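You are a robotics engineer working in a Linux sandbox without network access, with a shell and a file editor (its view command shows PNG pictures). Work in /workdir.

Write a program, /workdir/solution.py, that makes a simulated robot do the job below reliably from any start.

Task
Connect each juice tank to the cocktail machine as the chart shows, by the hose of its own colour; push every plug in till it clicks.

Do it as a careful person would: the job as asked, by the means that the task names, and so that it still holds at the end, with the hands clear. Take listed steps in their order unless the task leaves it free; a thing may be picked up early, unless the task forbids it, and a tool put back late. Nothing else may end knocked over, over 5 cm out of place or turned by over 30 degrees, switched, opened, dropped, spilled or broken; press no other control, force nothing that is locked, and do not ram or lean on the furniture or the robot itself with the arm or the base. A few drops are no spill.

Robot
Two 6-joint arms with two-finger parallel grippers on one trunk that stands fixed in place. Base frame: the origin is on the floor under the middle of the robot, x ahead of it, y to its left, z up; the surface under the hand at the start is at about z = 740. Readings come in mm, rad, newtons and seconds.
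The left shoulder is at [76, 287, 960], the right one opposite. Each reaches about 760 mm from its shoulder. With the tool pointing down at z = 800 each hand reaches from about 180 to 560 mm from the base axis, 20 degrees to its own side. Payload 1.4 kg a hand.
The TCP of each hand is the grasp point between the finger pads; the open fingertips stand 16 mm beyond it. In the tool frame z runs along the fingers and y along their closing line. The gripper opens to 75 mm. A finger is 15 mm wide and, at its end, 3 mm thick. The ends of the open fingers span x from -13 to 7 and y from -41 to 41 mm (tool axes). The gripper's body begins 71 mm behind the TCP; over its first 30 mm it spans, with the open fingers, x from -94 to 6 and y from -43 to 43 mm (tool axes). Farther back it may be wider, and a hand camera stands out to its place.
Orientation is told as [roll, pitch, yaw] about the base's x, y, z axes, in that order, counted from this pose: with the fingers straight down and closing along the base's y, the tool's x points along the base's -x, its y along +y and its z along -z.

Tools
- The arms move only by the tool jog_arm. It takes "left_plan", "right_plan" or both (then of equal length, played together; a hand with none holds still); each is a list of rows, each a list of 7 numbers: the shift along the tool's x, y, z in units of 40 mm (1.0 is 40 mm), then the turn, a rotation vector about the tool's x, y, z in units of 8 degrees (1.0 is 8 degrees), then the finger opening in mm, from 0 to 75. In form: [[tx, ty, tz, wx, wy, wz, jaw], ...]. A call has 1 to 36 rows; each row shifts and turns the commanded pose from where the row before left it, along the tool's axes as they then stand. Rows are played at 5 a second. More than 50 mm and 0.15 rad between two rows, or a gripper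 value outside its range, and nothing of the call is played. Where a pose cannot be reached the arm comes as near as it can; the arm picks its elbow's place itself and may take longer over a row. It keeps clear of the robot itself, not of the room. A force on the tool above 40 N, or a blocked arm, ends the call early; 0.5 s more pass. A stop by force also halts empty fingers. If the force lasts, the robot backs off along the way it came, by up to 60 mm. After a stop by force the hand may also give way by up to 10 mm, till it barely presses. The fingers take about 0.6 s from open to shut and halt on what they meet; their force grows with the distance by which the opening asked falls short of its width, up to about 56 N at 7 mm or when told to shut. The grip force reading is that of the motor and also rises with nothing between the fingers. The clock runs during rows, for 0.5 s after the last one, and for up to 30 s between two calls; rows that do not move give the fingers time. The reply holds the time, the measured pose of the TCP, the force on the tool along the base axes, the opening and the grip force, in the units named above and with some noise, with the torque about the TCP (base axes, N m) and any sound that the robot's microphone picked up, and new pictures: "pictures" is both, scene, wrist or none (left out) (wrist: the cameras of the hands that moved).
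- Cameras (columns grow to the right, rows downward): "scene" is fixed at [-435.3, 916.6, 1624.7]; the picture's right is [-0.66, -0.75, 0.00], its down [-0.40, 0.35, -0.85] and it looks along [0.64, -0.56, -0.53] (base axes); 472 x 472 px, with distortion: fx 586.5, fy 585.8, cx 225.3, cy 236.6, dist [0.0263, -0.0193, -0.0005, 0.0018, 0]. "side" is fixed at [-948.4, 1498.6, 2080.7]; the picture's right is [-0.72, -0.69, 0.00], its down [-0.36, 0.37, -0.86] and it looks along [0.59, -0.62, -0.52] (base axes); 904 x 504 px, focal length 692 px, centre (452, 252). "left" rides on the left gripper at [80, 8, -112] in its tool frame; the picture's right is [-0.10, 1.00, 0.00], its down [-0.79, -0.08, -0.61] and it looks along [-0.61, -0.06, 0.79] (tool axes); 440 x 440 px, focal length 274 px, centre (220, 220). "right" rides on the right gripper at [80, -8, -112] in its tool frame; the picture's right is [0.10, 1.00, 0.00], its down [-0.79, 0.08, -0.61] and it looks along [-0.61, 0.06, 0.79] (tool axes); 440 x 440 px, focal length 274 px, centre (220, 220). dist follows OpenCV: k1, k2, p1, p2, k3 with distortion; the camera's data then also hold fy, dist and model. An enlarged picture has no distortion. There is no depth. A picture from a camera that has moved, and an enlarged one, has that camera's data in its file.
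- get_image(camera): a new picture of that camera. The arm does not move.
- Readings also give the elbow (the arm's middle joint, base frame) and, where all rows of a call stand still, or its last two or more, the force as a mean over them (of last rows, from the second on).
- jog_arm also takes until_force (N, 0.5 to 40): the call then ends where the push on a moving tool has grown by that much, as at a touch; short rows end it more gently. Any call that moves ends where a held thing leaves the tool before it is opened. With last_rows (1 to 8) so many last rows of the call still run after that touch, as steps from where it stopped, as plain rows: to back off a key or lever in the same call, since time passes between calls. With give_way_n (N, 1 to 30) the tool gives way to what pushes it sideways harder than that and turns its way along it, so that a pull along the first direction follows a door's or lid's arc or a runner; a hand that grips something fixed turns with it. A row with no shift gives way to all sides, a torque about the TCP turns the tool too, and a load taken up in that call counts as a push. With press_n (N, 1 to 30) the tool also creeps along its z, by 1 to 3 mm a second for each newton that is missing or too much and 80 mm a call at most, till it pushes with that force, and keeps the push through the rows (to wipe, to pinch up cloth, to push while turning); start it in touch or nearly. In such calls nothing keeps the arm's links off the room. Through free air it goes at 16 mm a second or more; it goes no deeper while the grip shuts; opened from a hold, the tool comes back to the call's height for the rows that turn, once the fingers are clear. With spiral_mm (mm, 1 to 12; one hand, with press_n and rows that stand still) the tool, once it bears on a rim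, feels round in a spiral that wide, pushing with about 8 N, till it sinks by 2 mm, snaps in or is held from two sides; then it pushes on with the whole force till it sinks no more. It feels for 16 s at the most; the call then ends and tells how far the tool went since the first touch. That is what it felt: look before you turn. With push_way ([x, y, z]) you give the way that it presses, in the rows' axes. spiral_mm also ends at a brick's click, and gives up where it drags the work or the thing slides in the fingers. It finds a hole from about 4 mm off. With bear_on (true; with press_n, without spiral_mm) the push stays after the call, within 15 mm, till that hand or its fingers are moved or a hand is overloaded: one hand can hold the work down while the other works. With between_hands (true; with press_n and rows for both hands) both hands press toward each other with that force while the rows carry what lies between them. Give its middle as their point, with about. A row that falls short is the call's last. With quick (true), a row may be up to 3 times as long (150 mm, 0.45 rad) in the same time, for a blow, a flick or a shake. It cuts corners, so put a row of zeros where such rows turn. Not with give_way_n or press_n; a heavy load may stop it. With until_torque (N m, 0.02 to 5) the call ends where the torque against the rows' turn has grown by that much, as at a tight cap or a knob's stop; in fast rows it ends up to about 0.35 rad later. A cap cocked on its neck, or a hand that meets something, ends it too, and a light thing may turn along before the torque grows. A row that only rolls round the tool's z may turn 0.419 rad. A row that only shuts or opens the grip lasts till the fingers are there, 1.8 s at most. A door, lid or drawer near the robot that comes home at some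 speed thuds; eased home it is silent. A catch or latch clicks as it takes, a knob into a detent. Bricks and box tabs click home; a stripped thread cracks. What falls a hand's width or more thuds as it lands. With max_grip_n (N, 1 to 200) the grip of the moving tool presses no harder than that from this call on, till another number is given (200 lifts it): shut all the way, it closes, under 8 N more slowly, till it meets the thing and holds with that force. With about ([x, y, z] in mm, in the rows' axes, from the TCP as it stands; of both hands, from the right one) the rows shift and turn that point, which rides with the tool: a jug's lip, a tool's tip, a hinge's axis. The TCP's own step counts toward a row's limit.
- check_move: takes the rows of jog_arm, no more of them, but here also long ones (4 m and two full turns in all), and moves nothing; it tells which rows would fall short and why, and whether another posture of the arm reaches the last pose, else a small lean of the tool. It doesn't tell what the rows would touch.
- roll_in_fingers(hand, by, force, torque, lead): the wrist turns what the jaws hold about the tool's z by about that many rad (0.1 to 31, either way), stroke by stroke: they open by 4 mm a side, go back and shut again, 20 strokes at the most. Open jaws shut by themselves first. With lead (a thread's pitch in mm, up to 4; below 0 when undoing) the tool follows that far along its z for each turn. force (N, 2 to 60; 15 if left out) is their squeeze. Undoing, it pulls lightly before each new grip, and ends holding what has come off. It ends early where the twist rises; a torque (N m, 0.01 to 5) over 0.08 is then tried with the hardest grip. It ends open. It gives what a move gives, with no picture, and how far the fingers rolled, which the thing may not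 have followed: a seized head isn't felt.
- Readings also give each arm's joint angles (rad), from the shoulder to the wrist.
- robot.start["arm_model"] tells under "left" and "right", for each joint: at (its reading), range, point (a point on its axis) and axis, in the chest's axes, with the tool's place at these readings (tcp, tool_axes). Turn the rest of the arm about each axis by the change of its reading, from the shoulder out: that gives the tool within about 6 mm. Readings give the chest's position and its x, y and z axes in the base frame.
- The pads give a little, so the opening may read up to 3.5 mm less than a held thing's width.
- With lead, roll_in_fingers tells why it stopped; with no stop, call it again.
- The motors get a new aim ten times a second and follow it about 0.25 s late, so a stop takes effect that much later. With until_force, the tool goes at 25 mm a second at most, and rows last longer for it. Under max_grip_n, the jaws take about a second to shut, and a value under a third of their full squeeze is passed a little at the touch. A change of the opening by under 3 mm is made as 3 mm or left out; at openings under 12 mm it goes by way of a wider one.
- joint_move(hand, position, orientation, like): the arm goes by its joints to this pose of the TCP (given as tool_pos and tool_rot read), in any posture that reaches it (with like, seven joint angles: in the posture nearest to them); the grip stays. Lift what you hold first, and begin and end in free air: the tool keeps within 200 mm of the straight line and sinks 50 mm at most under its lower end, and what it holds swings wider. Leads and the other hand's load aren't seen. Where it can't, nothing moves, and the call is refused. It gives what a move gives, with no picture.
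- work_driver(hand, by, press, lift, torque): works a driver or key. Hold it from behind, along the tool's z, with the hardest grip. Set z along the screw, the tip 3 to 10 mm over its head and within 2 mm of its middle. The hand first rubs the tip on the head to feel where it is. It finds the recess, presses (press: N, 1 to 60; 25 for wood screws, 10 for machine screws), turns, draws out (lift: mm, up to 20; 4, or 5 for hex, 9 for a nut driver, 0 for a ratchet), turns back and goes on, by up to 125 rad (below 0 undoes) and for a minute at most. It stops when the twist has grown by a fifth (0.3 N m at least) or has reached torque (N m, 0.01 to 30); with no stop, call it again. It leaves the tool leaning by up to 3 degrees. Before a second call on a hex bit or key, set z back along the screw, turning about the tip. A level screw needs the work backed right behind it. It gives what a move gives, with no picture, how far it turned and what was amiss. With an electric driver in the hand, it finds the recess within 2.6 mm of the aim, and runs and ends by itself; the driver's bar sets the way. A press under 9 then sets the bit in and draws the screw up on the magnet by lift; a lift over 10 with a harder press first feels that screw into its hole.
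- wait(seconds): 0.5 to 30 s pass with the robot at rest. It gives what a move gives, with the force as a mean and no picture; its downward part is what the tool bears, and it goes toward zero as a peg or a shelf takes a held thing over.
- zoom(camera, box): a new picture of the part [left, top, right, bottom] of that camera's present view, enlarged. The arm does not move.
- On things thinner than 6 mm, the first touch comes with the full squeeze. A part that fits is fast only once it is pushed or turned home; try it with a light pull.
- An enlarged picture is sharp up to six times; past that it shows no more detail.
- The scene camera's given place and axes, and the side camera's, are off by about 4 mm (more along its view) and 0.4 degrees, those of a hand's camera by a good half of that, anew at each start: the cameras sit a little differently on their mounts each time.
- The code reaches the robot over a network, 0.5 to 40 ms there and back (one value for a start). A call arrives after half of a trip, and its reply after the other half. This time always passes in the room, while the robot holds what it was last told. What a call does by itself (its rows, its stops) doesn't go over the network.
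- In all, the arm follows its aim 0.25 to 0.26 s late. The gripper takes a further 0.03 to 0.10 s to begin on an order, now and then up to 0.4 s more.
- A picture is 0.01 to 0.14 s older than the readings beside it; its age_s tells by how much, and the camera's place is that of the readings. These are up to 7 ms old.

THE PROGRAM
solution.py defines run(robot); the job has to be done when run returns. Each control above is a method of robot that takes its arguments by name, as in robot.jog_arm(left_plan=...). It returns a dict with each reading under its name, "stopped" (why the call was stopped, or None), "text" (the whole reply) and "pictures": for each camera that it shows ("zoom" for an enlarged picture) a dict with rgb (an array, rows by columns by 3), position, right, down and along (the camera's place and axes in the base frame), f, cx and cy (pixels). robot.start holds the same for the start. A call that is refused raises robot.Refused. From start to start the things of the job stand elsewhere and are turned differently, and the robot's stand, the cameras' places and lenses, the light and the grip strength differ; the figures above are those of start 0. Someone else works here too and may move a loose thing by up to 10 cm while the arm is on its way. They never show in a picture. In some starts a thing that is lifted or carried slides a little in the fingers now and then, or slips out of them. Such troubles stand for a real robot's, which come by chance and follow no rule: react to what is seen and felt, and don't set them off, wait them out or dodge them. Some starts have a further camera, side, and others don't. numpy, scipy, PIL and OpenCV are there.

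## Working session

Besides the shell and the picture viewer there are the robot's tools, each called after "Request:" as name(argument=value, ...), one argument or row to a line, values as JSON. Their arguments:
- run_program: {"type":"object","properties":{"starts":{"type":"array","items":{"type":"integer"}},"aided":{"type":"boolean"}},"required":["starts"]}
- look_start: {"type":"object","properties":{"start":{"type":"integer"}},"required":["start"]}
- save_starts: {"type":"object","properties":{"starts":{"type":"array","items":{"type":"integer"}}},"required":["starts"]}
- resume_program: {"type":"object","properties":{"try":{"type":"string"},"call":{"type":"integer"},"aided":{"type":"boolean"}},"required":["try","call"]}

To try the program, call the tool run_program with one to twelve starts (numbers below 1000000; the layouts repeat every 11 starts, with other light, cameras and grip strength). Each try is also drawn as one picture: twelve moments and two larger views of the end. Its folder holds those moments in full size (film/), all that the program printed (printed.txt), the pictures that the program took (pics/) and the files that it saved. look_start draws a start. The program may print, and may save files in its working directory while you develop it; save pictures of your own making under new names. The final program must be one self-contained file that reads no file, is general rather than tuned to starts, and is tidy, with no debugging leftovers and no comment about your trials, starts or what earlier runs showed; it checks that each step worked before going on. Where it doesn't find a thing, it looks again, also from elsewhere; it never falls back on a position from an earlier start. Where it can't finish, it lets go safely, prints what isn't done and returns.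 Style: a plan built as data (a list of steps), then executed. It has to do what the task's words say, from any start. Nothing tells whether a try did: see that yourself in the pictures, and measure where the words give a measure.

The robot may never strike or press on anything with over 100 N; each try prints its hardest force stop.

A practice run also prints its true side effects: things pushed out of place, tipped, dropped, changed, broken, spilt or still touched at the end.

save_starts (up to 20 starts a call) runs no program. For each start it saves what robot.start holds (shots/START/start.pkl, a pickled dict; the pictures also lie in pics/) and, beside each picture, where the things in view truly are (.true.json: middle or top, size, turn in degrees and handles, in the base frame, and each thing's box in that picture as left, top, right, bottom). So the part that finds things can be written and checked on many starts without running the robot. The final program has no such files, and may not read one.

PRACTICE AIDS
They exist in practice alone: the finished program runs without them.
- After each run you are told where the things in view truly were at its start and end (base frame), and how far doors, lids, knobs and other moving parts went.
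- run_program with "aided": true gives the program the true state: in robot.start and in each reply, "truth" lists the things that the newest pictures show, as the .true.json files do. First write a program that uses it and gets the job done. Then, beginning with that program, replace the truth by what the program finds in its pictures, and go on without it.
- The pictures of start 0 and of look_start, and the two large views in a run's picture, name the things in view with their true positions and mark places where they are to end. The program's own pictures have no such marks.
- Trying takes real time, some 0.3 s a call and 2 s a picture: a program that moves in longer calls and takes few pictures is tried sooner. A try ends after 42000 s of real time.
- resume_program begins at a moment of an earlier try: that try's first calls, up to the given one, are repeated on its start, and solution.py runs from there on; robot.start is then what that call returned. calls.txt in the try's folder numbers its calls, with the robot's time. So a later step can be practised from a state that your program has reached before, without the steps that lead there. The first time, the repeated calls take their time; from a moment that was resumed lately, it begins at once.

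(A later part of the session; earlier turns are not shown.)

```bash
cd /workdir && cat src/08_job.py
```

```text
# ---------------------------------------------------------------- where plugs and hands go

def seated(socket, gap=0.0):
    """The frame of a plug that is in this socket, or this far from being home."""
    return frame(SOCKETS[socket] - (BODY_HALF + gap) * AHEAD)


def doorstep(socket):
    """The frame of a plug that lies on the table before this socket."""
    return lying_at(complex(-70, SOCKET_Y[socket]))


def grasp_pose(plug, along, yaw, pitch):
    """The hand with its fingertips beside a plug's axis and just over what the plug lies on."""
    pose = hand_pose((0, 0, 0), yaw, pitch)
    x, y, _ = carry(plug, along * AHEAD) - carry(pose, PINCH)
    height = max(plug[2, 3] - 8.0, 1.0) if along == BY_BODY else 1.0
    return shifted(pose, x, y, height - carry(pose, FINGERTIP)[2])


def take_hold(plug, grip):
    """The hand's pose for a grip, and the plug's frame in the tool's once the fingers are shut."""
    yaw, rise = yaw_of(plug) - grip.back, np.degrees(np.arcsin(plug[2, 0]))
    pitch = grip.pitch + (np.clip(rise, -25, 8) if grip.pitch == PITCH and abs(rise) > 4 else 0)
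    held = np.linalg.inv(grasp_pose(plug, grip.along, yaw, pitch)) @ plug
    return grasp_pose(plug, grip.along, yaw + grip.swing, pitch), held


def axis_points(plugs, tail=CRIMP_END):
    along = np.outer(np.arange(tail, NOSE_END, 6), AHEAD)
    return np.vstack([np.zeros((0, 3))] + [carry(plug, along) for plug in plugs])


def beside_neighbours(hand, jaw, plug, others):
    """The hand's pose, moved sideways so that a finger comes down between two close plugs."""
    points = carry(np.linalg.inv(plug), axis_points(others))
    aside = points[(np.abs(points[:, 0] + 6) < 14) & (np.abs(points[:, 1]) > 10), 1]
    span = jaw + FINGERTIP[1]
    left, right = (min(np.r_[span, sign * aside[sign * aside > 0]]) / 2 for sign in (1, -1))
    return shifted(hand, *plug[:3, 1] * np.clip(left - right, -5.5, 5.5))


def hanging(socket, other):
    """Balls (x, y, z, radius) along a seated plug and along its hose, which bends toward the other socket."""
    sine, cosine = np.sin(np.linspace((0, np.pi / 2), (np.pi / 2, np.pi), 50)).T
    hose = np.c_[-38 - 128 * sine, (SOCKET_Y[other] - SOCKET_Y[socket]) / 2 * (1 - cosine) ** 1.2,
                 -22 * sine ** 1.5, np.full(50, 4)]
    plug = [(x, 0, 0, 9 if x > -24 else 6) for x in range(-4, -38, -4)]
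    return np.vstack([plug, hose]) + np.r_[SOCKETS[socket], 0]


def clash(hand, jaw, balls):
    """How hard the open fingers meet hanging hoses on their way down, and whether they get astride one."""
    x, y, z = carry(np.linalg.inv(hand), balls[:, :3]).T
    ahead = (balls[:, :3] - carry(hand, PINCH)) @ np.cross(hand[:3, 1], (0, 0, 1))
    off_pad, off_tip = np.abs(y) - jaw / 2, FINGERTIP[2] - z
    along = np.min([7 - x, off_tip, 16 - ahead], axis=0) + balls[:, 3]
    across = np.minimum(off_pad, 3 + 0.28 * off_tip - off_pad) + balls[:, 3]
    stiffness = (40 / np.maximum(-38 - balls[:, 0], 18)) ** 2
    return (np.minimum(along, across) * stiffness).max(initial=0), ((along > 8) & (off_pad < 0)).any()


def grips(plug, balls, tried):
    """The ways to take a plug, the best first.

    The hand may face the plug's hose (back), and be swung off its axis till the fingers turn it.
    """
    own, found = yaw_of(plug), []
    for along, pitch in product((BY_BODY, BY_CRIMP), (PITCH, 32, 18, 0)):
        for back in (0, np.copysign(180, own)) if pitch == 0 and abs(own) > 50 else (0,):
            for swing in dict.fromkeys(-np.clip(own - back, -most, most) for most in (0, 15, 30)):
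                grip = Grip(along, pitch, back, swing, OPEN + 0.6 * abs(swing))
                pressure, astride = clash(take_hold(plug, grip)[0], grip.jaw, balls)
                effort = 2 * (pitch < PITCH) + 0.1 * (PITCH - pitch) + 0.3 * abs(swing)
                oddity = AWKWARD * (2 * astride + bool(back) + (along == BY_CRIMP))
                cost = pressure + effort + oddity + 6 * tried[along, pitch]
                found.append(grip._replace(astride=astride, cost=cost))
    return sorted(found, key=lambda grip: grip.cost)


def free_spot(plug, y, around, balls, tethers):
    """A place for a plug near this y, apart from other plugs and hanging hoses, where its hose lets it lie."""
    taken = axis_points([other for other in around if other is not plug], -60)

    def cost(spot):
        def room(points, ample):
            return np.linalg.norm(axis_points([spot])[:, None, :2] - points[:, :2], axis=2).min(initial=ample)

        strain = (np.abs(np.abs(spot[1, 3] - tethers) - 0.85 * TRAIL) - 0.35 * TRAIL).clip(0).sum()
        return strain + 0.2 * np.abs(spot[:2, 3] - (-80, y)).sum() - room(taken, 30) - room(balls, 42)

    spots = [lying_at(complex(x, y + more)) for x in (-60, -80, -100) for more in range(-150, 151, 5)]
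    return min(spots, key=cost)


def upright(held):
    """A held plug's frame, rolled about its axis so that the fingers close level."""
    x = held[:3, 0]
    y = unit([0, 1, 0] - x * x[1]) * np.sign(held[1, 1])
    return frame(held[:3, 3], np.c_[x, y, np.cross(x, y)])


def sides_for(y):
    """The two arms' sides, the nearer one first."""
    return ["left", "right"] if y > 0 else ["right", "left"]


# ---------------------------------------------------------------- the job

class Job:
    """The two arms, and what is known of the machine and the hoses."""

    def __init__(self, robot):
        self.arms = {side: Arm(robot, side) for side in ("left", "right")}
        self.active = None
        self.views = []  # pictures of the bare machine
        self.links = {}  # colour: (port's socket, tank's socket)
        self.plugged = {}  # socket: colour
        self.clicked = set()
        self.last_seen = {}  # colour: y
        self.tried = Counter()  # the grips that were used since one last served its purpose

    # -------- moving and looking

    def use(self, side):
        """The arm of this side; the other one makes room."""
        arm = self.arms[side]
        if arm is not self.active:
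            self.park("left" if side == "right" else "right")
            self.active = arm
            arm.relax()
        return arm

    def look(self, arm, held=None):
        plugs = [seated(socket) for socket in self.plugged]
        return arm.look(plugs if held is None else plugs + [arm.pose @ held])

    def scan(self, y, back=0.0):
        """Looks down at the table; returns the view and the loose plugs in it."""
        arm = self.use(self.active.side if abs(y) < 30 else sides_for(y)[0])
        arm.rise()
        arm.jaw = WIDE
        arm.move(arm.mirrored((-90 - back, np.clip(arm.sign * y, 20, 500), 160), 0, 0))
        view = self.look(arm)
        seen = [plug for colour in HUES for plug in find_plugs(view, colour)]
        for colour in HUES:
            places = [plug.pose[1, 3] for plug in seen if plug.colour == colour and plug.sure > SURE]
            if places:
                self.last_seen[colour] = np.mean(places)
        print("  scan", round(y), view.located, [(p.colour[0], *p.pose[:2, 3].round().astype(int).tolist(), round(yaw_of(p.pose)), round(float(p.sure), 1)) for p in seen])  # DBG
        return view, seen

    def survey(self, y):
        """A wide and sharp view of the hoses round this y."""
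        arm = self.use(sides_for(y)[0])
        arm.rise()
        arm.jaw = WIDE
        arm.move(arm.mirrored((-205, np.clip(abs(y), 50, SURVEY_FAR), 255), 6, 0))
        return arm.panorama(self.look(arm))

    def gap(self, colour, socket):
        """Looks how far the plug in a socket is from being home; None if there is none."""
        view, home = self.scan(SOCKET_Y[socket])[0], seated(socket)[:3, 3]
        close = self.active.zoom(view, home, 3)
        marks = plug_marks(close, home, AHEAD, np.arange(-13, 0, 2), (-4, 0, 4), 0)
        share = sample(close.mask(colour).astype(np.float32), marks).mean()
        if share < (0.15 if socket in self.clicked else 0.5):
            self.plugged.pop(socket, None)
            self.clicked.discard(socket)
            return None
        self.plugged[socket] = colour
        plug, fit = fit_plug(close, colour, [seated(socket, gap) for gap in (2, 8)],
                             (4, 0.8, 0.5, 1.5, 1.5), (24, 12, 6, 3), ("flanks", "rear"))
        print("  gap", socket, round(share, 2), plug[:3, 3] - home, round(fit, 2), socket in self.clicked)  # DBG
        return home[0] - plug[0, 3]

    def find(self, colour):
        """The loose ends of a hose, the port's first, and the frames of all plugs around."""
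        port, tank = SOCKET_Y[list(self.links[colour])]
        wanted = 2 - list(self.plugged.values()).count(colour)
        near, seen = self.last_seen.get(colour, 1.7 * tank - np.copysign(250, tank)), []

        def sure_ends():
            return [plug for plug in seen if plug.colour == colour and plug.sure > SURE][:wanted]

        for back, aside in SEARCH:
            view, lying = self.scan(near + aside, back)
            seen = distinct(seen + lying)
            if len(sure_ends()) < wanted:
                seen = distinct(seen + [plug for z in PERCHES for plug in find_plugs(view, colour, z)])
            if len(sure_ends()) == wanted:
                break
        ends = sure_ends() or [plug for plug in seen if plug.colour == colour][:1]
        if not ends:
            raise Trouble(f"no loose {colour} plug is to be seen")
        way = sum(end.pose[:3, 0] for end in ends)
        ends.sort(key=lambda end: (tank - port) * np.cross(way, carry(end.pose, -100 * AHEAD))[2])
        return ends, [plug.pose for plug in seen]

    # -------- handling a plug

    def hanging_hoses(self):
        ends = [link[::way] for link in self.links.values() for way in (1, -1)]
        return np.vstack([np.zeros((0, 4))] + [hanging(socket, other if other in self.plugged else socket)
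                                               for socket, other in ends if socket in self.plugged])

    def grips_for(self, plug):
        return grips(plug.pose, self.hanging_hoses(), self.tried)

    def spot_for(self, plug, y, around):
        tethers = SOCKET_Y[[socket for socket, colour in self.plugged.items() if colour == plug.colour]]
        return free_spot(plug.pose, y, around, self.hanging_hoses(), tethers)

    def choose(self, plug, options, goals):
        """An arm, one of the grips and one of the goals to which it can bring a plug; or None."""
        for side in sides_for(plug.pose[1, 3] + goals[0][1, 3]):
            arm = self.use(side)
            for goal, grip in product(goals, options):
                hand, held = take_hold(plug.pose, grip)
                down = goal @ np.linalg.inv(upright(held))
                if arm.reaches(shifted(hand, z=100), shifted(hand, x=-8, z=45), hand, shifted(down, z=40), down):
                    return arm, grip, goal
        return None

    def pick(self, arm, plug, around, grip):
        """Looks closely at a plug, which may hang in the air, and takes it; returns how it is held."""
        hand = take_hold(plug.pose, grip)[0]
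        arm.jaw = WIDE
        arm.move(shifted(hand, z=100), shifted(hand, z=55))
        sight = plug.view.pose[:3, 3] - plug.pose[:3, 3]
        lifts = sorted(np.arange(BODY_RADIUS, 63, 6) - plug.pose[2, 3], key=abs)
        guesses = [shifted(plug.pose, *sight * lift / sight[2]) @ frame(axes=heading(0, rise))
                   for lift in lifts for rise in (0, -20, 20)]
        view = self.look(arm)
        pose, fit = fit_plug(view, plug.colour, guesses, (3, 3, 2, 6, 6), (8, 4, 2.5, 2))
        print("  hover", pose[:3, 3], round(yaw_of(pose)), round(np.degrees(pose[2, 0])), round(fit, 2), view.located, *np.round(grip))  # DBG
        if fit < 0.4:
            raise Trouble(f"the {plug.colour} plug isn't where it was seen")
        self.tried[grip.along, grip.pitch] += 1
        hand, held = take_hold(pose, grip)
        if grip.along == BY_BODY:
            hand = beside_neighbours(hand, grip.jaw, pose, [p for p in around if p is not plug.pose])
        return arm.grasp(hand, held, grip)

    @contextmanager
    def carrying(self, held, refuge):
        """Lays the held plug on a place of refuge if something goes wrong."""
        arm = self.active
        try:
            yield
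        except Trouble:
            if arm.holding:
                arm.lift(held, self.height_for(arm.pose, refuge))
                arm.lay(held, refuge)
            raise

    def shift(self, plug, around, spot, height=OVER_TABLE):
        """Lays a plug on this spot, as nearly facing the machine as can be."""
        yaw = yaw_of(plug.pose)
        print("  shift", plug.colour, plug.pose[:2, 3].round(), round(yaw), "to", spot[:2, 3].round())  # DBG
        goals = [spot @ frame(axes=heading(yaw - np.clip(yaw, -most, most))) for most in (180, 90, 45)]
        choice = self.choose(plug, self.grips_for(plug), goals)
        if not choice:
            raise Trouble(f"the {plug.colour} plug lies out of reach")
        arm, grip, goal = choice
        held = self.pick(arm, plug, around, grip)
        with self.carrying(held, plug.pose):
            arm.lift(held, DRAGGED if grip.astride else max(height, self.height_for(plug.pose, spot)))
            arm.lay(held, goal)
        arm.let_go()
        self.tried.clear()

    def sweep(self, plug, spot):
        """Pushes a plug sideways toward a spot, with the shut fingers."""
        x, y, _ = carry(plug.pose, min(-BODY_HALF, -55 - plug.pose[0, 3]) * AHEAD)
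        way = spot[1, 3] - plug.pose[1, 3]
        print("  sweep", plug.colour, plug.pose[:2, 3].round(), round(way))  # DBG
        start = grasp_pose(frame((x, y - np.copysign(20, way), BODY_RADIUS)), 0, 0, PITCH)
        start = shifted(start, z=1)
        arm = self.use(sides_for(y)[0])
        arm.jaw = 0.0
        arm.move(shifted(start, z=100), shifted(start, z=50))
        arm.move(start, shifted(start, y=way + np.copysign(10, way)), step=8)
        arm.rise()

    def tow(self, plug, back, slant):
        """Draws a plug back by a free piece of its hose, and leaves the hose at this slant at most."""
        view = self.survey(carry(plug.pose, -100 * AHEAD)[1])
        course, score = trace(view, plug.colour, beginnings(plug.pose))
        if score < 0.45:
            raise Trouble(f"the {plug.colour} hose can't be followed")
        free = ~view.coloured | (cv2.blur(view.mask(plug.colour).astype(np.float32), (5, 5)) > 0)
        room = sample(cv2.distanceTransform(free.astype(np.uint8), cv2.DIST_L2, 5), table_pixels(view, course))
        i = max(range(18, 35), key=lambda i: min(room[i], 40) - 0.5 * abs(i - 28))
        way, chord = course[i - 2] - course[i + 2], course[0] - course[i]
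        swing = np.exp(1j * (np.clip(np.angle(chord), *np.radians([-slant, slant])) - np.angle(chord)))
        piece = plug._replace(pose=lying_at(course[i], way))
        print("  tow", plug.colour, plug.pose[:2, 3].round(), i, course[i].round(), round(yaw_of(piece.pose)), round(float(room[i])), round(float(score), 2))  # DBG
        choice = self.choose(piece, [Grip(BY_HOSE, pitch) for pitch in (0, 18)],
                             [lying_at(course[0] - back - chord * swing, way * swing)])
        if not choice:
            raise Trouble(f"the {plug.colour} hose lies out of reach")
        arm, grip, goal = choice
        hand, held = take_hold(piece.pose, grip)
        arm.move(shifted(hand, z=100))
        held = arm.grasp(hand, held, grip)
        arm.lift(held, OVER_TABLE)
        arm.lay(held, goal)
        arm.let_go()

    def height_for(self, start, goal):
        """How high a plug has to be carried between two places."""
        low, high = sorted((start[1, 3], goal[1, 3]))
        return OVER_PLUGGED if any(low - 20 < SOCKET_Y[socket] < high + 20 for socket in self.plugged) else OVER_TABLE

    def fetch(self, colour, socket, used):
        """Puts a loose plug into a socket, or else tries a remedy; used counts the remedies so far."""
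        ends, around = self.find(colour)
        plug = ends[0 if IS_PORT[socket] else -1]
        spot = self.spot_for(plug, plug.pose[1, 3], around)
        options = [grip for grip in self.grips_for(plug) if grip.along == BY_BODY]
        most = AWKWARD + 3 * max(sum(used.values()) - 3, 0)
        choice = self.choose(plug, [grip for grip in options if grip.pitch == PITCH and grip.cost < most],
                             [doorstep(socket)])
        if choice:
            arm, grip, _ = choice
            held = self.pick(arm, plug, around, grip)
            with self.carrying(held, spot if colour in self.plugged.values() else doorstep(socket)):
                arm.lift(held, self.height_for(plug.pose, seated(socket)))
                self.insert(arm, colour, socket, held)
            return
        x, covered = plug.pose[0, 3], options[0].cost > 1.6 * AWKWARD
        remedies = [(0 if x > -55 else 2.7, self.tow, np.clip(x + 85, 20, 60), 45),
                    (0.5 if covered else 3.2, self.sweep, spot),
                    (2.1 if covered else 1.1, self.shift, around, spot)]
        _, remedy, *arguments = min(remedies, key=lambda option: option[0] + used[option[1]])
        used[remedy] += 1
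        remedy(plug, *arguments)

    def measure(self, arm, colour, held):
        """The frame of the held plug in the tool's, as the camera shows it."""
        view = self.look(arm, held)
        expected = arm.pose @ held
        close = arm.zoom(view, expected[:3, 3], 3)
        guesses = [expected @ frame((0, 0, z), heading(0, rise))
                   for z in (0, 4, -4) for rise in (0, -14, 14)]
        plug, fit = fit_plug(close, colour, guesses, (3, 2, 3, 6, 2), (24, 12, 6, 3), ("front", "rear"))
        held = upright(np.linalg.inv(arm.pose) @ plug)
        along, _, above = carry(np.linalg.inv(held), PINCH)
        pitch = hand_angles(np.linalg.inv(held))[1]
        print("  held", between(expected, plug)[[0, 1, 2, 4, 5]] * [1, 1, 1, 57, 57], round(fit, 2), view.located, np.array([along, above, pitch]))  # DBG
        if not (fit > 0.55 and -14 < along < 5 and above < 5 and 39 < pitch < 56):
            raise Trouble(f"the {colour} plug has slid in the fingers")
        return held

    def insert(self, arm, colour, socket, held):
        """Brings the held plug to a socket and pushes it in."""
        slack = np.sign(SOCKET_Y[list(self.links[colour])].mean() - SOCKET_Y[socket])
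        outward = np.sign(SOCKET_Y[socket] - 300 * arm.sign)

        def hand(gap, y=0.0, z=0.0):
            return shifted(seated(socket, gap), 0, y, z) @ np.linalg.inv(upright(held))

        self.last_seen[colour] = SOCKET_Y[socket] + slack * 120
        for y, z in SEEKING + np.median(arm.offsets, axis=0):
            arm.move(hand(36, 38 * slack, 28), step=20)
            held = self.measure(arm, colour, held)
            arm.move(hand(34, 7 * outward, 24), hand(34, 7 * outward), step=15)
            self.look(arm, held)
            arm.glide(hand(19, y, z), (-15, 7 * outward, 0), carry(held, NOSE), (2.5, 0.8, 0.9))
            arm.go_on(hand(12, y, z), 3)
            if self.press(arm, socket, held, hand(0, y, z)):
                self.plugged[socket] = colour
                arm.let_go()
                return
            arm.move(hand(32, 0, 2), step=10)
        raise Trouble(f"the {colour} plug doesn't find its socket")

    def press(self, arm, socket, held, home):
        """Presses harder and harder till the plug clicks; tells whether its nose is in."""
        def nose():
            return carry(arm.pose @ held, NOSE) - SOCKETS[socket]

        show("  touch", arm, nose())  # DBG
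        trim = 0.0
        for gap, forward, down, most in PUSHES:
            free = arm.push(shifted(home, -gap), carry(held, NOSE), (forward, 0, trim - down), most)
            show(f"  push {forward}", arm, nose(), arm.heard)  # DBG
            if "snap" in arm.heard or "click" in arm.heard:
                self.clicked.add(socket)
            if socket in self.clicked or nose()[0] < 3.5 or not arm.holding:
                break
            trim += 0.8 * (arm.force[2] - down) * free
        arm.steer([arm.joints], 40)
        arm.relax()
        show("  eased", arm, nose())  # DBG
        if socket in self.clicked:
            arm.offsets.append(nose()[1:].clip(-2.5, 2.5))
        return socket in self.clicked or nose()[0] > 5.5

    def press_again(self, colour, socket, gap):
        """Takes a plug that sticks out of its socket, and pushes it home."""
        arm, plug = self.use(sides_for(SOCKET_Y[socket])[0]), seated(socket, gap)
        print("  press again", colour, gap)  # DBG
        self.clicked.discard(socket)
        grip = Grip(BY_BODY, PITCH)
        hand, held = take_hold(plug, grip)
        arm.jaw = grip.jaw
        arm.move(shifted(hand, z=80), shifted(hand, z=45))
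        self.look(arm)
        held = arm.grasp(hand, held, grip)
        self.press(arm, socket, held, shifted(arm.pose, gap))
        arm.let_go()

    # -------- the steps

    def learn(self, side):
        """Lets an arm learn where it stands, from several views of the machine."""
        arm, shots = self.use(side), []
        arm.rise()
        arm.jaw = WIDE
        for back in (0, 20, -15):
            for pose in LEARNING_POSES:
                arm.move(shifted(arm.mirrored(*pose), x=-back))
                shots.append((arm.photograph(), arm.joints))
            if arm.kinematics.find_mount([view for view, _ in shots], arm.reading("opening")):
                break
        arm.kinematics.forget()
        located = [view for view, joints in shots if arm.kinematics.correct(view, joints)]
        self.views += located
        if len(located) < 3:
            raise Trouble(f"the {side} camera doesn't find the machine")

    def read_chart(self):
        tanks, figures = tank_sockets(self.views), port_figures(self.views)
        for side in self.arms:
            arm = self.use(side)
            for pose in CHART_POSES:
                arm.move(arm.mirrored(*pose))
                ports = chart_ports(arm.photograph(), figures)
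                if ports:
                    self.links = {colour: (ports[colour], tanks[colour]) for colour in HUES}
                    return
        raise Trouble("the chart can't be read")

    def arrange(self, y, lanes):
        """Sees to it that the loose hoses round this y lie untangled, and each in its lane."""
        loose = {colour: lane for colour, lane in lanes.items() if colour not in self.plugged.values()}
        if all(lane.sign * y < 0 for lane in loose.values()):
            return
        moved, towed = Counter(), set()
        for _ in range(14):
            with self.retrying():
                hoses = list(find_hoses(self.survey(y), loose))
                print("  survey", round(y), [(h.colour[0], *np.sort(h.course[[0, -1]].imag).round().astype(int).tolist(), round(tangle(h, [o for o in hoses if o is not h]))) for h in hoses])  # DBG
                self.last_seen |= {hose.colour: hose.course[[0, -1]].imag.mean() for hose in hoses}
                moves = list(useful_moves(hoses))
                snaring = [hose.colour for hose in hoses if hose.colour not in towed and snares(hose, hoses)]
                if moves:
                    move = max(moves, key=lambda move: move.gain * 0.6 ** moved[move.colour])
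                    print("  move", move.colour, round(move.gain), np.round([move.end, move.spot]))  # DBG
                    moved[move.colour] += 1
                    ends, around = self.find(move.colour)
                    plug = min(ends, key=lambda end: abs(place_of(end.pose) - move.end))
                    self.shift(plug, around, lying_at(move.spot), OVER_LOOSE)
                elif snaring:
                    towed.add(snaring[0])
                    self.tow(self.find(snaring[0])[0][-1], 0, 0)
                else:
                    return
        raise Trouble("the loose hoses don't stay sorted")

    def clear(self, colour, inner, outer):
        """Sees to it that a hose's free end lies between two distances from the middle."""
        sign = np.sign(SOCKET_Y[self.links[colour][1]])
        for _ in range(4):
            with self.retrying():
                ends, around = self.find(colour)
                plug, y = ends[-1], sign * ends[-1].pose[1, 3]
                if inner <= y <= outer:
                    return
                goal = sign * np.clip(y, inner + SPRING_BACK, outer - SPRING_BACK)
                self.shift(plug, around, self.spot_for(plug, goal, around))
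        raise Trouble(f"the free end of the {colour} hose doesn't stay clear of the ports")

    def connect(self, colour, socket):
        """Looks at a socket and does what it needs next, till its plug is seen to be home."""
        used = Counter()
        for _ in range(14):
            with self.retrying():
                gap = self.gap(colour, socket)
                if gap is None:
                    self.fetch(colour, socket, used)
                elif gap < (3.0 if socket in self.clicked else 1.3):
                    self.tried.clear()
                    return
                else:
                    self.press_again(colour, socket, gap)
        raise Trouble(f"the {colour} plug isn't home in its {'port' if IS_PORT[socket] else 'tank'}")

    def park(self, side):
        arm = self.arms[side]
        arm.relax()
        arm.rise()
        arm.jaw = WIDE
        arm.move(arm.mirrored(*PARKED))

    @contextmanager
    def retrying(self):
        """Lets go if an attempt fails, ready for the next one."""
        try:
            yield
        except Trouble as trouble:
            print(f"Trying again: {trouble}.")
            self.active.let_go()


# ---------------------------------------------------------------- the plan

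def hose_groups(links):
    """The hoses of each side from the inner tank outward, in groups that are connected together.

    Once a hose is in its port, its free end trails to about TRAIL from there. Where that is under
    the tank of the hose before it, that tank has to wait: such hoses form a group.
    """
    groups, tank_before = [], None
    for colour in sorted(links, key=lambda colour: (links[colour][1] > 5, abs(SOCKET_Y[links[colour][1]]))):
        port, tank = SOCKET_Y[list(links[colour])]
        if not groups or (tank_before - port) * np.sign(tank) < TRAIL:
            groups.append([])
        groups[-1].append(colour)
        tank_before = tank
    return groups


def hose_lanes(links):
    """For each hose: its side, and how far out it has to lie while the hoses before it are connected."""
    lanes, taken = {}, []
    for group in hose_groups(links):
        for colour in group:
            port, tank = SOCKET_Y[list(links[colour])]
            sign = np.sign(tank)
            limits = [sign * y + NEAREST for y in taken]
            limits += [inner + LANE for side, inner in lanes.values() if side == sign]
            lanes[colour] = Lane(sign, max(limits + [sign * port]))
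            taken += [port, port + sign * TRAIL]
        taken += [SOCKET_Y[links[colour][1]] for colour in group]
    return lanes


def hose_steps(job):
    """First the hoses are sorted. Then, in each group, come the ports and the tanks in reverse."""
    lanes = hose_lanes(job.links)
    steps = [(job.arrange, y, lanes) for y in (-SURVEY_FAR, SURVEY_FAR, 0)]
    for group in hose_groups(job.links):
        ports, tanks = np.transpose([job.links[colour] for colour in group])
        outward = SOCKET_Y[ports] * np.sign(SOCKET_Y[tanks])
        slots = [(outward[outward < y + TRAIL - NEAREST].max() + NEAREST,
                  outward[outward >= y + TRAIL - NEAREST].min(initial=y + TRAIL + 2 * NEAREST) - NEAREST)
                 for y in outward]
        for i, colour in enumerate(group):
            steps += [(job.clear, group[before], *slots[before]) for before in reversed(range(i))]
            steps += [(job.arrange, SOCKET_Y[tanks[i]], lanes), (job.connect, colour, ports[i])]
        steps.append((job.arrange, SOCKET_Y[tanks[-1]], lanes))
        steps += [(job.connect, colour, tank) for colour, tank in zip(group, tanks)][::-1]
    return steps


def last_checks(job):
    """Every socket is looked at once more, and mended if it needs that."""
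    colours = {socket: colour for colour, link in job.links.items() for socket in link}
    return [(job.connect, colours[socket], socket) for socket in sorted(colours, reverse=True)]


def execute(steps):
    """Does the steps in their order; returns what went wrong in them."""
    troubles = []
    for action, *arguments in steps:
        print("STEP", action.__name__, [a if isinstance(a, str) else round(float(min(a, 999))) for a in arguments if not isinstance(a, dict)], "call", action.__self__.arms["left"].robot._n)  # DBG
        try:
            action(*arguments)
        except Trouble as trouble:
            print("FAILED", trouble)  # DBG
            troubles.append(trouble)
    return troubles


def run(robot):
    job = Job(robot)
    troubles = execute([(job.learn, "right"), (job.learn, "left")]) or execute([(job.read_chart,)])
    if troubles:
        troubles.append("no hose is connected")
    else:
        for trouble in execute(hose_steps(job)):
            print(f"Left to the last checks: {trouble}.")
        troubles = execute(last_checks(job))
    troubles += execute([(job.park, side) for side in job.arms])
    for trouble in troubles:
        print(f"Not done: {trouble}.")
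    if not troubles:
        print(f"All twelve plugs are home; {len(job.clicked)} were heard to click.")
```

```bash
cd /workdir && cat src/01_head.py src/05_plugs.py src/05b_hoses.py
```

```text
"""Connect each juice tank to the cocktail machine as the chart shows.

All places are told in the machine's frame, in mm: its origin lies on the table under the middle
of the row of ports, x points into the machine, y to the left, z up. Each arm learns how its
readings relate to that frame by watching the machine's front with its hand camera.
"""
from collections import Counter, namedtuple
from contextlib import contextmanager, suppress
from itertools import permutations, product, starmap
from operator import itemgetter

import cv2
import numpy as np
from scipy.ndimage import median_filter, minimum_filter
from scipy.optimize import linear_sum_assignment
from scipy.spatial.transform import Rotation

# The machine. Sockets 0-2 and 9-11 are the tanks', 3-8 are the ports 1 to 6.
SOCKET_Y = np.array([350, 270, 190, 112.5, 67.5, 22.5, -22.5, -67.5, -112.5, -190, -270, -350])
SOCKET_Z = 40.0
SOCKETS = np.c_[np.zeros(12), SOCKET_Y, np.full(12, SOCKET_Z)]
IS_PORT = np.abs(SOCKET_Y) < 150
RING_RADIUS = np.where(IS_PORT, 11.0, 12.2)
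PANEL_TOP, PANEL_BOTTOM, PANEL_HALF = 76.4, 6.4, 138.2
HUES = {"green": 96, "red": 357, "orange": 25, "yellow": 51, "blue": 218, "purple": 270}

# A plug. Its frame lies in the middle of its coloured body, with x toward the nose.
BODY_RADIUS, BODY_HALF, NOSE_END, CRIMP_END = 8.5, 14.0, 28.0, -24.0

HOSE_LENGTH, PACE = 420.0, 5.0  # from plug to plug, and the steps in which it is followed
UNSEEN = 0.35  # what a hidden piece of hose counts, where one that shows counts 1

# The hand, in the tool's frame.
FINGERTIP = np.array([6.0, 2.6, 16.0])  # the corner nearest the table; y counts from the pad
HAND_CORNERS = np.array([(x, sign * y, z) for sign in (1, -1) for x, y, z in
                         [(-13, 18, 16), (-94, 43, -71), (-94, 60, -101), (6, 60, -71)]])
PITCH = 46.0  # tilt of the fingers at which the hand clears the tanks and its camera the table
PINCH = np.array([0.0, 0.0, 12.0])  # where the pads hold a plug
TOOL_DOWN = np.diag([-1.0, 1.0, -1.0])
OPEN, WIDE = 27.0, 75.0

# The arm's six moving joints.
JOINTS = [0, 1, 3, 4, 5, 6]
FRICTION = np.array([0.010, 0.013, 0.018, 0.019, 0.015, 0.012])  # rad by which each one trails
STIFFNESS = np.array([80, 80, 80, 10, 10, 10]) * 1000.0  # N mm per rad
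MOST_LEAD = 0.46  # rad; a joint that trails much more than this counts as blocked

# Poses of the left hand as (position, yaw, pitch); the right hand's are their mirror images.
PARKED = ((-150, 340, 240), 0, 20)
LEARNING_POSES = [((-130, 150, 210), 0, 42), ((-150, 120, 170), 0, 0), ((-110, 300, 150), -10, 25),
                  ((-120, 200, 100), -30, 45), ((-140, 330, 140), 0, 0), ((-160, 230, 180), 0, 0)]
CHART_POSES = [((-60, 330, 380), 5, 58), ((-90, 290, 400), 10, 55), ((-90, 250, 400), -12, 55),
               ((-90, 400, 400), 20, 50)]

# Handling.
SEARCH = [(0, 0), (60, 0), (0, -140), (0, 140), (70, -140), (70, 140), (30, -280), (30, 280)]  # back, aside
BY_BODY, BY_CRIMP, BY_HOSE = -2.5, -27.0, 0.0  # where along a plug, or a piece of hose, it is pinched
PERCHES = (30.0, 52.0)  # heights at which a plug may rest on hanging hoses
SURE = 0.6  # from here on a sighting counts as a plug
NEAREST, ROOM = 30.0, 50.0  # the least and the ample distance from a loose plug to the next hose
LANE = 100.0  # the width that a loose hose takes up
SPRING_BACK = 15.0  # how much farther than needed a plug is laid
TRAIL = 130.0  # how far apart a springy hose lets its plugs lie
SURVEY_FAR = 280.0  # how far from the middle the camera goes to see the outermost hoses
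FARTHEST = 480.0  # how far from the middle plugs may be laid
DRAGGED, OVER_TABLE, OVER_LOOSE, OVER_PLUGGED = 12.0, 28.0, 55.0, 75.0  # how high plugs are carried
CAUGHT = 10.0  # N; a plug that pulls down harder than this has caught a hose
AWKWARD = 14.0  # a grip that costs more than this only serves to lay the plug better
SEEKING = np.array([(0, 0), (0, 1.4), (1.6, 0.4), (-1.6, 0.4), (0, -1.6)])  # off the socket in y and z
PUSHES = [  # the gap aimed at, the force forward and down (N), the joints' greatest lead (rad)
    (6, 8, 0, MOST_LEAD), (1, 15, 1, MOST_LEAD), (1, 26, 3, MOST_LEAD), (1, 36, 5, 0.7), (1, 42, 8, 0.8)]

Plug = namedtuple("Plug", "colour pose sure view")  # a sighting; sure goes from 0 to 1
Hose = namedtuple("Hose", "colour lane course level plugs")  # at a crossing, the higher level is on top
Move = namedtuple("Move", "gain colour end spot")
Lane = namedtuple("Lane", "sign inner")  # a side of the table, from this far off the middle on
Grip = namedtuple("Grip", "along pitch back swing jaw astride cost", defaults=(0, 0, OPEN, False, 0))


class Trouble(Exception):
    """A step did not work."""


# ---------------------------------------------------------------- plugs

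AHEAD = np.array([1.0, 0.0, 0.0])
NOSE = NOSE_END * AHEAD
PLUG_HULL = np.vstack([along * AHEAD + radius * circle(12) for along, radius in
                       [(BODY_HALF, 9.7), (-BODY_HALF, 9.7), (-40, 5)]])


def plug_outline(colour, wanted):
    """The outline of a plug's coloured body: its "flanks" and its "front" and "rear" rims."""

    def outline(eye):
        distance = max(np.hypot(eye[1], eye[2]), 1e-3)
        near = eye * [0, 1, 1] / distance
        aside = np.cross(AHEAD, near)
        parts = []
        stations = [(s, 8.35) for s in (11.5, 9, -9.5, -12)] + [(s, 7.5) for s in (5, 2, -1, -4)]
        for along, radius in stations if "flanks" in wanted and distance > 30 else []:
            lean = radius / distance
            for sign in (1, -1):
                out = near * lean + sign * aside * np.sqrt(1 - lean ** 2)
                parts.append((along * AHEAD + radius * out, AHEAD, out))
        for end in [end for end, name in [(1, "front"), (-1, "rear")] if name in wanted]:
            facing = eye[0] * end > BODY_HALF
            steep = distance > 0.8 * abs(eye[0])
            angles = ([-72, -60, 60, 72] if steep else [-75, -60, -45, -30, 30, 45, 60, 75]) \
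                if facing else np.linspace(-56, 56, 9)
            for angle in np.radians(angles):
                out = (-near if facing else near) * np.cos(angle) + aside * np.sin(angle)
                parts.append((end * BODY_HALF * AHEAD + 8.05 * out, np.cross(AHEAD, out), end * AHEAD))
        return (*map(np.array, zip(*parts)), np.full(len(parts), colour))

    return outline


def plug_pose(base, x):
    """A plug's frame, shifted by x[:3] and swung about its own y and z by x[3:]."""
    return base @ twist(np.r_[x[:3], 0, x[3:]])


def plug_marks(view, middles, directions, along, across, toward):
    """The pixels of marks on plugs: along the axis, across it and toward the camera, in mm."""
    sight = view.pose[:3, 3] - middles
    aside = unit(np.cross(directions, sight))
    near = np.cross(aside, directions)
    grid = np.array([(a, b, toward) for a in along for b in across])
    axes = np.stack([directions, aside, near], -2)
    return view.project(middles[..., None, :] + grid @ axes)


def plug_likeness(view, colour, middles, directions):
    """How well the colour fills the bodies of plugs that lie so, and how well it ends there."""
    mask = view.mask(colour).astype(np.float32)

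    def share(*marks):
        return sample(mask, plug_marks(view, middles, directions, *marks)).mean(-1)

    body = share(np.linspace(-12, 12, 9), (-6, -3, 0, 3, 6), 0)
    flanks = share(np.linspace(-11, 11, 6), (-10.5, 10.5), 0)
    ends = share((20, 23, 26), (-2, 2), 4) + share((-17, -20, -23), (-3, 0, 3), 5.5)
    return body - 0.25 * flanks - 0.25 * ends


def nose_evidence(view, colour, pose):
    """Above zero if the plug points the way its frame does: nose ahead, hose behind."""
    mask, evidence = view.mask(colour).astype(np.float32), 0.0
    for sign in (1, -1):
        def marks(*where):
            return plug_marks(view, pose[:3, 3], sign * pose[:3, 0], *where)

        shaft = sample(view.grey, marks(np.arange(17, 28, 0.5), (-1.5, 0, 1.5), 3.8)).reshape(-1, 3).mean(1)
        ring = max(min(shaft[:i].max(), shaft[i:].max()) - shaft[i] for i in range(7, 16))
        hose = sample(mask, marks((-27, -29, -31, -33), np.arange(-4, 5), 2)).reshape(4, -1).max(1).mean()
        evidence += sign * (min(2 * ring, 1.0) + 0.8 * hose)
    return evidence


def fit_plug(view, colour, guesses, doubt, reaches, wanted=("flanks", "front", "rear")):
    """The pose of a plug near the first guess, or else another, and the share of its outline that fits."""
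    inverse = np.linalg.inv(view.pose)
    covariance = np.diag(np.r_[doubt[:3], np.radians(doubt[3:])] ** 2)
    results = []
    for guess in guesses:
        x, _, shown, fits = fit_outline(view, lambda x: inverse @ plug_pose(guess, x),
                                        plug_outline(colour, wanted), covariance, reaches)
        share = fits.sum() / max(shown.sum(), 0.7 * len(shown), 7.5 * len(wanted))
        results.append((share - 0.15 * bool(results), plug_pose(guess, x), share))
        if results[0][0] > 0.75:
            break
    return max(results, key=lambda result: result[0])[1:]


def find_plugs(view, colour, height=BODY_RADIUS):
    """The plugs of a colour, taken to lie at this height."""
    mask = (view.mask(colour) & (view.hidden < 0.5)).astype(np.uint8)
    mask = cv2.morphologyEx(mask, cv2.MORPH_CLOSE, np.ones((3, 3)))
    thickness = cv2.distanceTransform(mask, cv2.DIST_L2, 5)
    pixels = np.argwhere(thickness > 2.5)[:, ::-1].astype(float)
    if not len(pixels):
        return []
    places = view.at_height(pixels, height)
    scale = view.f / np.maximum((places - view.pose[:3, 3]) @ view.pose[:3, 2], 1)
    width = sample(thickness, pixels) / scale
    places = places[(width > 5.2) & (width < 16) & (places[:, 0] < -8) & (places[:, 0] > -300)
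                    & (np.abs(places[:, 1]) < 600) & (scale > 0.55)]
    if not len(places):
        return []
    places = np.unique((places / [1.5, 1.5, 0.5]).round(), axis=0) * [1.5, 1.5, 0.5]
    yaws = np.arange(0, 360, 8)
    directions = np.array([heading(yaw)[:, 0] for yaw in yaws])
    middles, directions = np.broadcast_arrays(places[:, None], directions[None])
    scores = plug_likeness(view, colour, middles, directions)
    plugs = []
    while scores.max() > 0.6 and len(plugs) < 6:
        i, j = np.unravel_index(scores.argmax(), scores.shape)
        reach = 3.0 * view.f / np.linalg.norm(places[i] - view.pose[:3, 3])
        pose, fit = fit_plug(view, colour, [frame(places[i], heading(yaws[j]))], (4, 4, 1.0, 3, 12),
                             (max(reach, 3), max(reach / 2, 2.5), 2))
        evidence = nose_evidence(view, colour, pose)
        if evidence < 0:
            pose = pose @ frame(axes=heading(180))
        scores[np.linalg.norm(places - places[i], axis=1) < 9] = 0
        if fit > 0.5 and all(np.linalg.norm(pose[:3, 3] - other.pose[:3, 3]) > 13 for other in plugs):
            plugs.append(Plug(colour, pose, fit * min(1.0, 0.5 + abs(evidence)), view))
            scores[np.linalg.norm(places - pose[:3, 3], axis=1) < 12] = 0
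    return plugs


def distinct(sightings):
    """One sighting of each plug, the surest first: those on one line of sight count as the same."""
    kept = []
    for plug in sorted(sightings, key=lambda plug: plug.pose[2, 3] / 200 - plug.sure):
        sight = unit(plug.pose[:3, 3] - plug.view.pose[:3, 3])
        if all(np.linalg.norm(np.cross(sight, other.pose[:3, 3] - plug.pose[:3, 3])) > 11 for other in kept):
            kept.append(plug)
    return kept


# ---------------------------------------------------------------- loose hoses
# Places on the table are complex numbers here: x + iy.

def place_of(pose):
    return complex(*pose[:2, 3])


def lying_at(place, way=1):
    """The frame of a plug on the table that points this way."""
    return frame((place.real, place.imag, BODY_RADIUS), heading(np.angle(way, deg=True)))


def table_pixels(view, places):
    return view.project(np.stack([places.real, places.imag, np.full(places.shape, 6.0)], -1))


def beginnings(plug):
    """The two ways in which a hose may begin at a plug: at its rear, or at what seemed its nose."""
    return place_of(plug) + np.outer((-1, 1), np.arange(5) * PACE) * complex(*plug[:2, 0])


def trace(view, colour, courses, other_half=None):
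    """The likeliest way in which one of these beginnings goes on for half a hose, and how well it shows."""
    own = view.mask(colour).astype(np.float32)
    if other_half is not None:
        cv2.polylines(own, [table_pixels(view, other_half[:-4]).astype(np.int32)], False, 0.0, 14)
    layer = np.maximum(cv2.GaussianBlur(own, (0, 0), 2.7), np.float32(UNSEEN) * view.coloured)
    bends, scores = np.radians([0, 5, -5, 12, -12, 24, -24]), np.zeros(len(courses))
    while courses.shape[1] * PACE < HOSE_LENGTH / 2:
        ways = np.outer(courses[:, -1] - courses[:, -2], np.exp(1j * bends))
        places = courses[:, -1:] + ways
        pixels = table_pixels(view, places)
        gains = np.where(view.shows(pixels), sample(layer, pixels), UNSEEN) - 4 * bends ** 2
        scores, places, ways = (scores[:, None] + gains).ravel(), places.ravel(), ways.ravel()
        order = np.argsort(-scores)
        cells = (places / 2).round() + 1000 * ways.round()
        kept = order[np.sort(np.unique(cells[order], return_index=True)[1])[:600]]
        courses, scores = np.c_[courses[kept // len(bends)], places[kept]], scores[kept]
    return courses[0], scores[0] / courses.shape[1]


def follow(plug, last=None):
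    """How well a hose shows from one plug to the last, which may be hidden, and its course."""
    first, one = trace(plug.view, plug.colour, beginnings(plug.pose))
    second, other = trace(plug.view, plug.colour, beginnings(last.pose) if last else first[None, -2:], first)
    return (one + other) * (min(one, other) > 0.5), np.r_[first, second[::-1] if last else second[2:]]


def find_hoses(view, lanes):
    """The hoses that can be followed. Where one passes under something, its colour and level drop."""
    for colour, lane in lanes.items():
        plugs = sorted(find_plugs(view, colour), key=lambda plug: -plug.sure)[:2]
        score, course = max(starmap(follow, permutations(plugs)), key=itemgetter(0)) if plugs else (0, None)
        view.scores = getattr(view, "scores", {}) | {colour: (len(plugs), round(float(score), 2))}  # DBG
        if score:
            pixels = table_pixels(view, np.linspace(course[:-1], course[1:], 9, axis=1))
            strength = sample(view.layer(colour), pixels)
            usual = median_filter(strength.max(1), 9).clip(0.5 * np.median(strength) + 0.01)
            level = minimum_filter(strength.min(1), 3) / usual
            yield Hose(colour, lane, course, np.where(view.shows(pixels).all(1), level, UNSEEN), len(plugs))


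def crossings(first, second):
    """For each pair of pieces of two lines: 1 or -1 if the second crosses to the left or right."""
    def cross(a, b):
        return (np.conj(a) * b).imag

    along, across, gap = np.diff(first)[:, None], np.diff(second), second[:-1] - first[:-1, None]
    area = cross(along, across)
    shares = np.array([cross(gap, across), cross(gap, along)]) * np.sign(area)
    return np.sign(area) * ((shares >= 0) & (shares < np.abs(area) - 1e-6)).all(0)


def twists(first, second):
    """How many half turns two hoses make round each other at least, or one round itself.

    Each hose is thought to go on straight to the machine at both ends.
    """
    signs = crossings(*(np.r_[1j * course[0].imag, course, 1j * course[-1].imag]
                        for course in (first.course, second.course)))
    if first is second:
        signs = np.triu(signs, 2)
    over = np.sign(np.r_[UNSEEN, first.level, UNSEEN][:, None] - np.r_[UNSEEN, second.level, UNSEEN])
    turns = (signs * over)[signs != 0]
    return max(abs(turns.sum()) - (turns == 0).sum(), len(turns) % 2)


def swaps(first, second):
    """How often the plugs of two hoses have to pass each other till the hoses lie side by side."""
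    gaps = (first.course[[0, -1], None] - second.course[[0, -1]]).imag
    return max(twists(first, second), (gaps * (np.prod(first.lane) - np.prod(second.lane)) < 0).sum())


def tangle(hose, others):
    """The cost of a hose's being tangled; that is undone more easily with its ends apart."""
    count = twists(hose, hose) + sum(swaps(hose, other) for other in others)
    return count and 200 * count + 0.5 * max(0, 110 - abs((hose.course[0] - hose.course[-1]).imag))


def snares(hose, others):
    """Whether a hose lies round another one's plug, which it would drag along."""
    loop = np.c_[hose.course.real, hose.course.imag].astype(np.float32)
    return any(cv2.pointPolygonTest(loop, (end.real, end.imag), False) > 0
               for other in others if other is not hose for end in other.course[[0, -1]])


def trespass(course, lane, margin=0.0):
    """The cost of a hose's ends lying nearer to the middle than where its lane begins."""
    ends, flanks = np.sort(lane.sign * course[np.array([[0, -1], [20, -21]])].imag)
    lacks = lane.inner + margin + np.array([0, ROOM]) - np.minimum(ends, flanks + 45)
    return (lacks[0] > 0) * (25 + 0.5 * lacks)[lacks > 0].sum()


def tidying_moves(hose, others):
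    """The ways to lift a hose's last plug over everything to a free spot, with what they gain."""
    course, end = hose.course, hose.course[-1]
    before = tangle(hose, others) + trespass(course, hose.lane, SPRING_BACK)
    burden = sum((crossings(course, other.course) * (hose.level[:, None] < other.level))[-14:].any()
                 for other in others)
    lines = [course[:40]] + [other.course[::way] for other in others for way in (1, -1)]
    taken = np.concatenate([np.r_[5 * line[0] - 4 * line[1], line] for line in lines])
    for x, y in product(range(-50, -111, -20), end.imag + np.arange(-172, 173, 8)):
        spot = complex(x, y)
        room = np.abs(spot + np.arange(-30, 21, 10)[:, None] - taken).min()
        if room > 17 and abs(y) < FARTHEST:
            led = hose._replace(course=np.r_[course, spot], level=np.r_[hose.level, 2])
            dragged = course + (spot - end) * np.linspace(-1.5, 1.5, len(course)).clip(0, 1)
            span = abs(y - course[0].imag)
            effort = 0.06 * abs(spot - end) + 0.1 * abs(x + 65) + max(30 - room, 0) + \
                0.6 * max(ROOM - span, 0, (span - TRAIL) / 2)
            gain = before - tangle(led, others) - trespass(dragged, hose.lane, SPRING_BACK) - effort
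            yield Move(gain / (1 + 20 * burden), hose.colour, end, spot)


def useful_moves(hoses):
    """The moves that help hoses which are tangled or out of their lanes."""
    for hose in hoses:
        others = [other for other in hoses if other is not hose]
        if tangle(hose, others) + trespass(hose.course, hose.lane):
            for way in (-1, 1)[:hose.plugs]:
                turned = hose._replace(course=hose.course[::way], level=hose.level[::way])
                yield from (move for move in tidying_moves(turned, others) if move.gain > 0)
```

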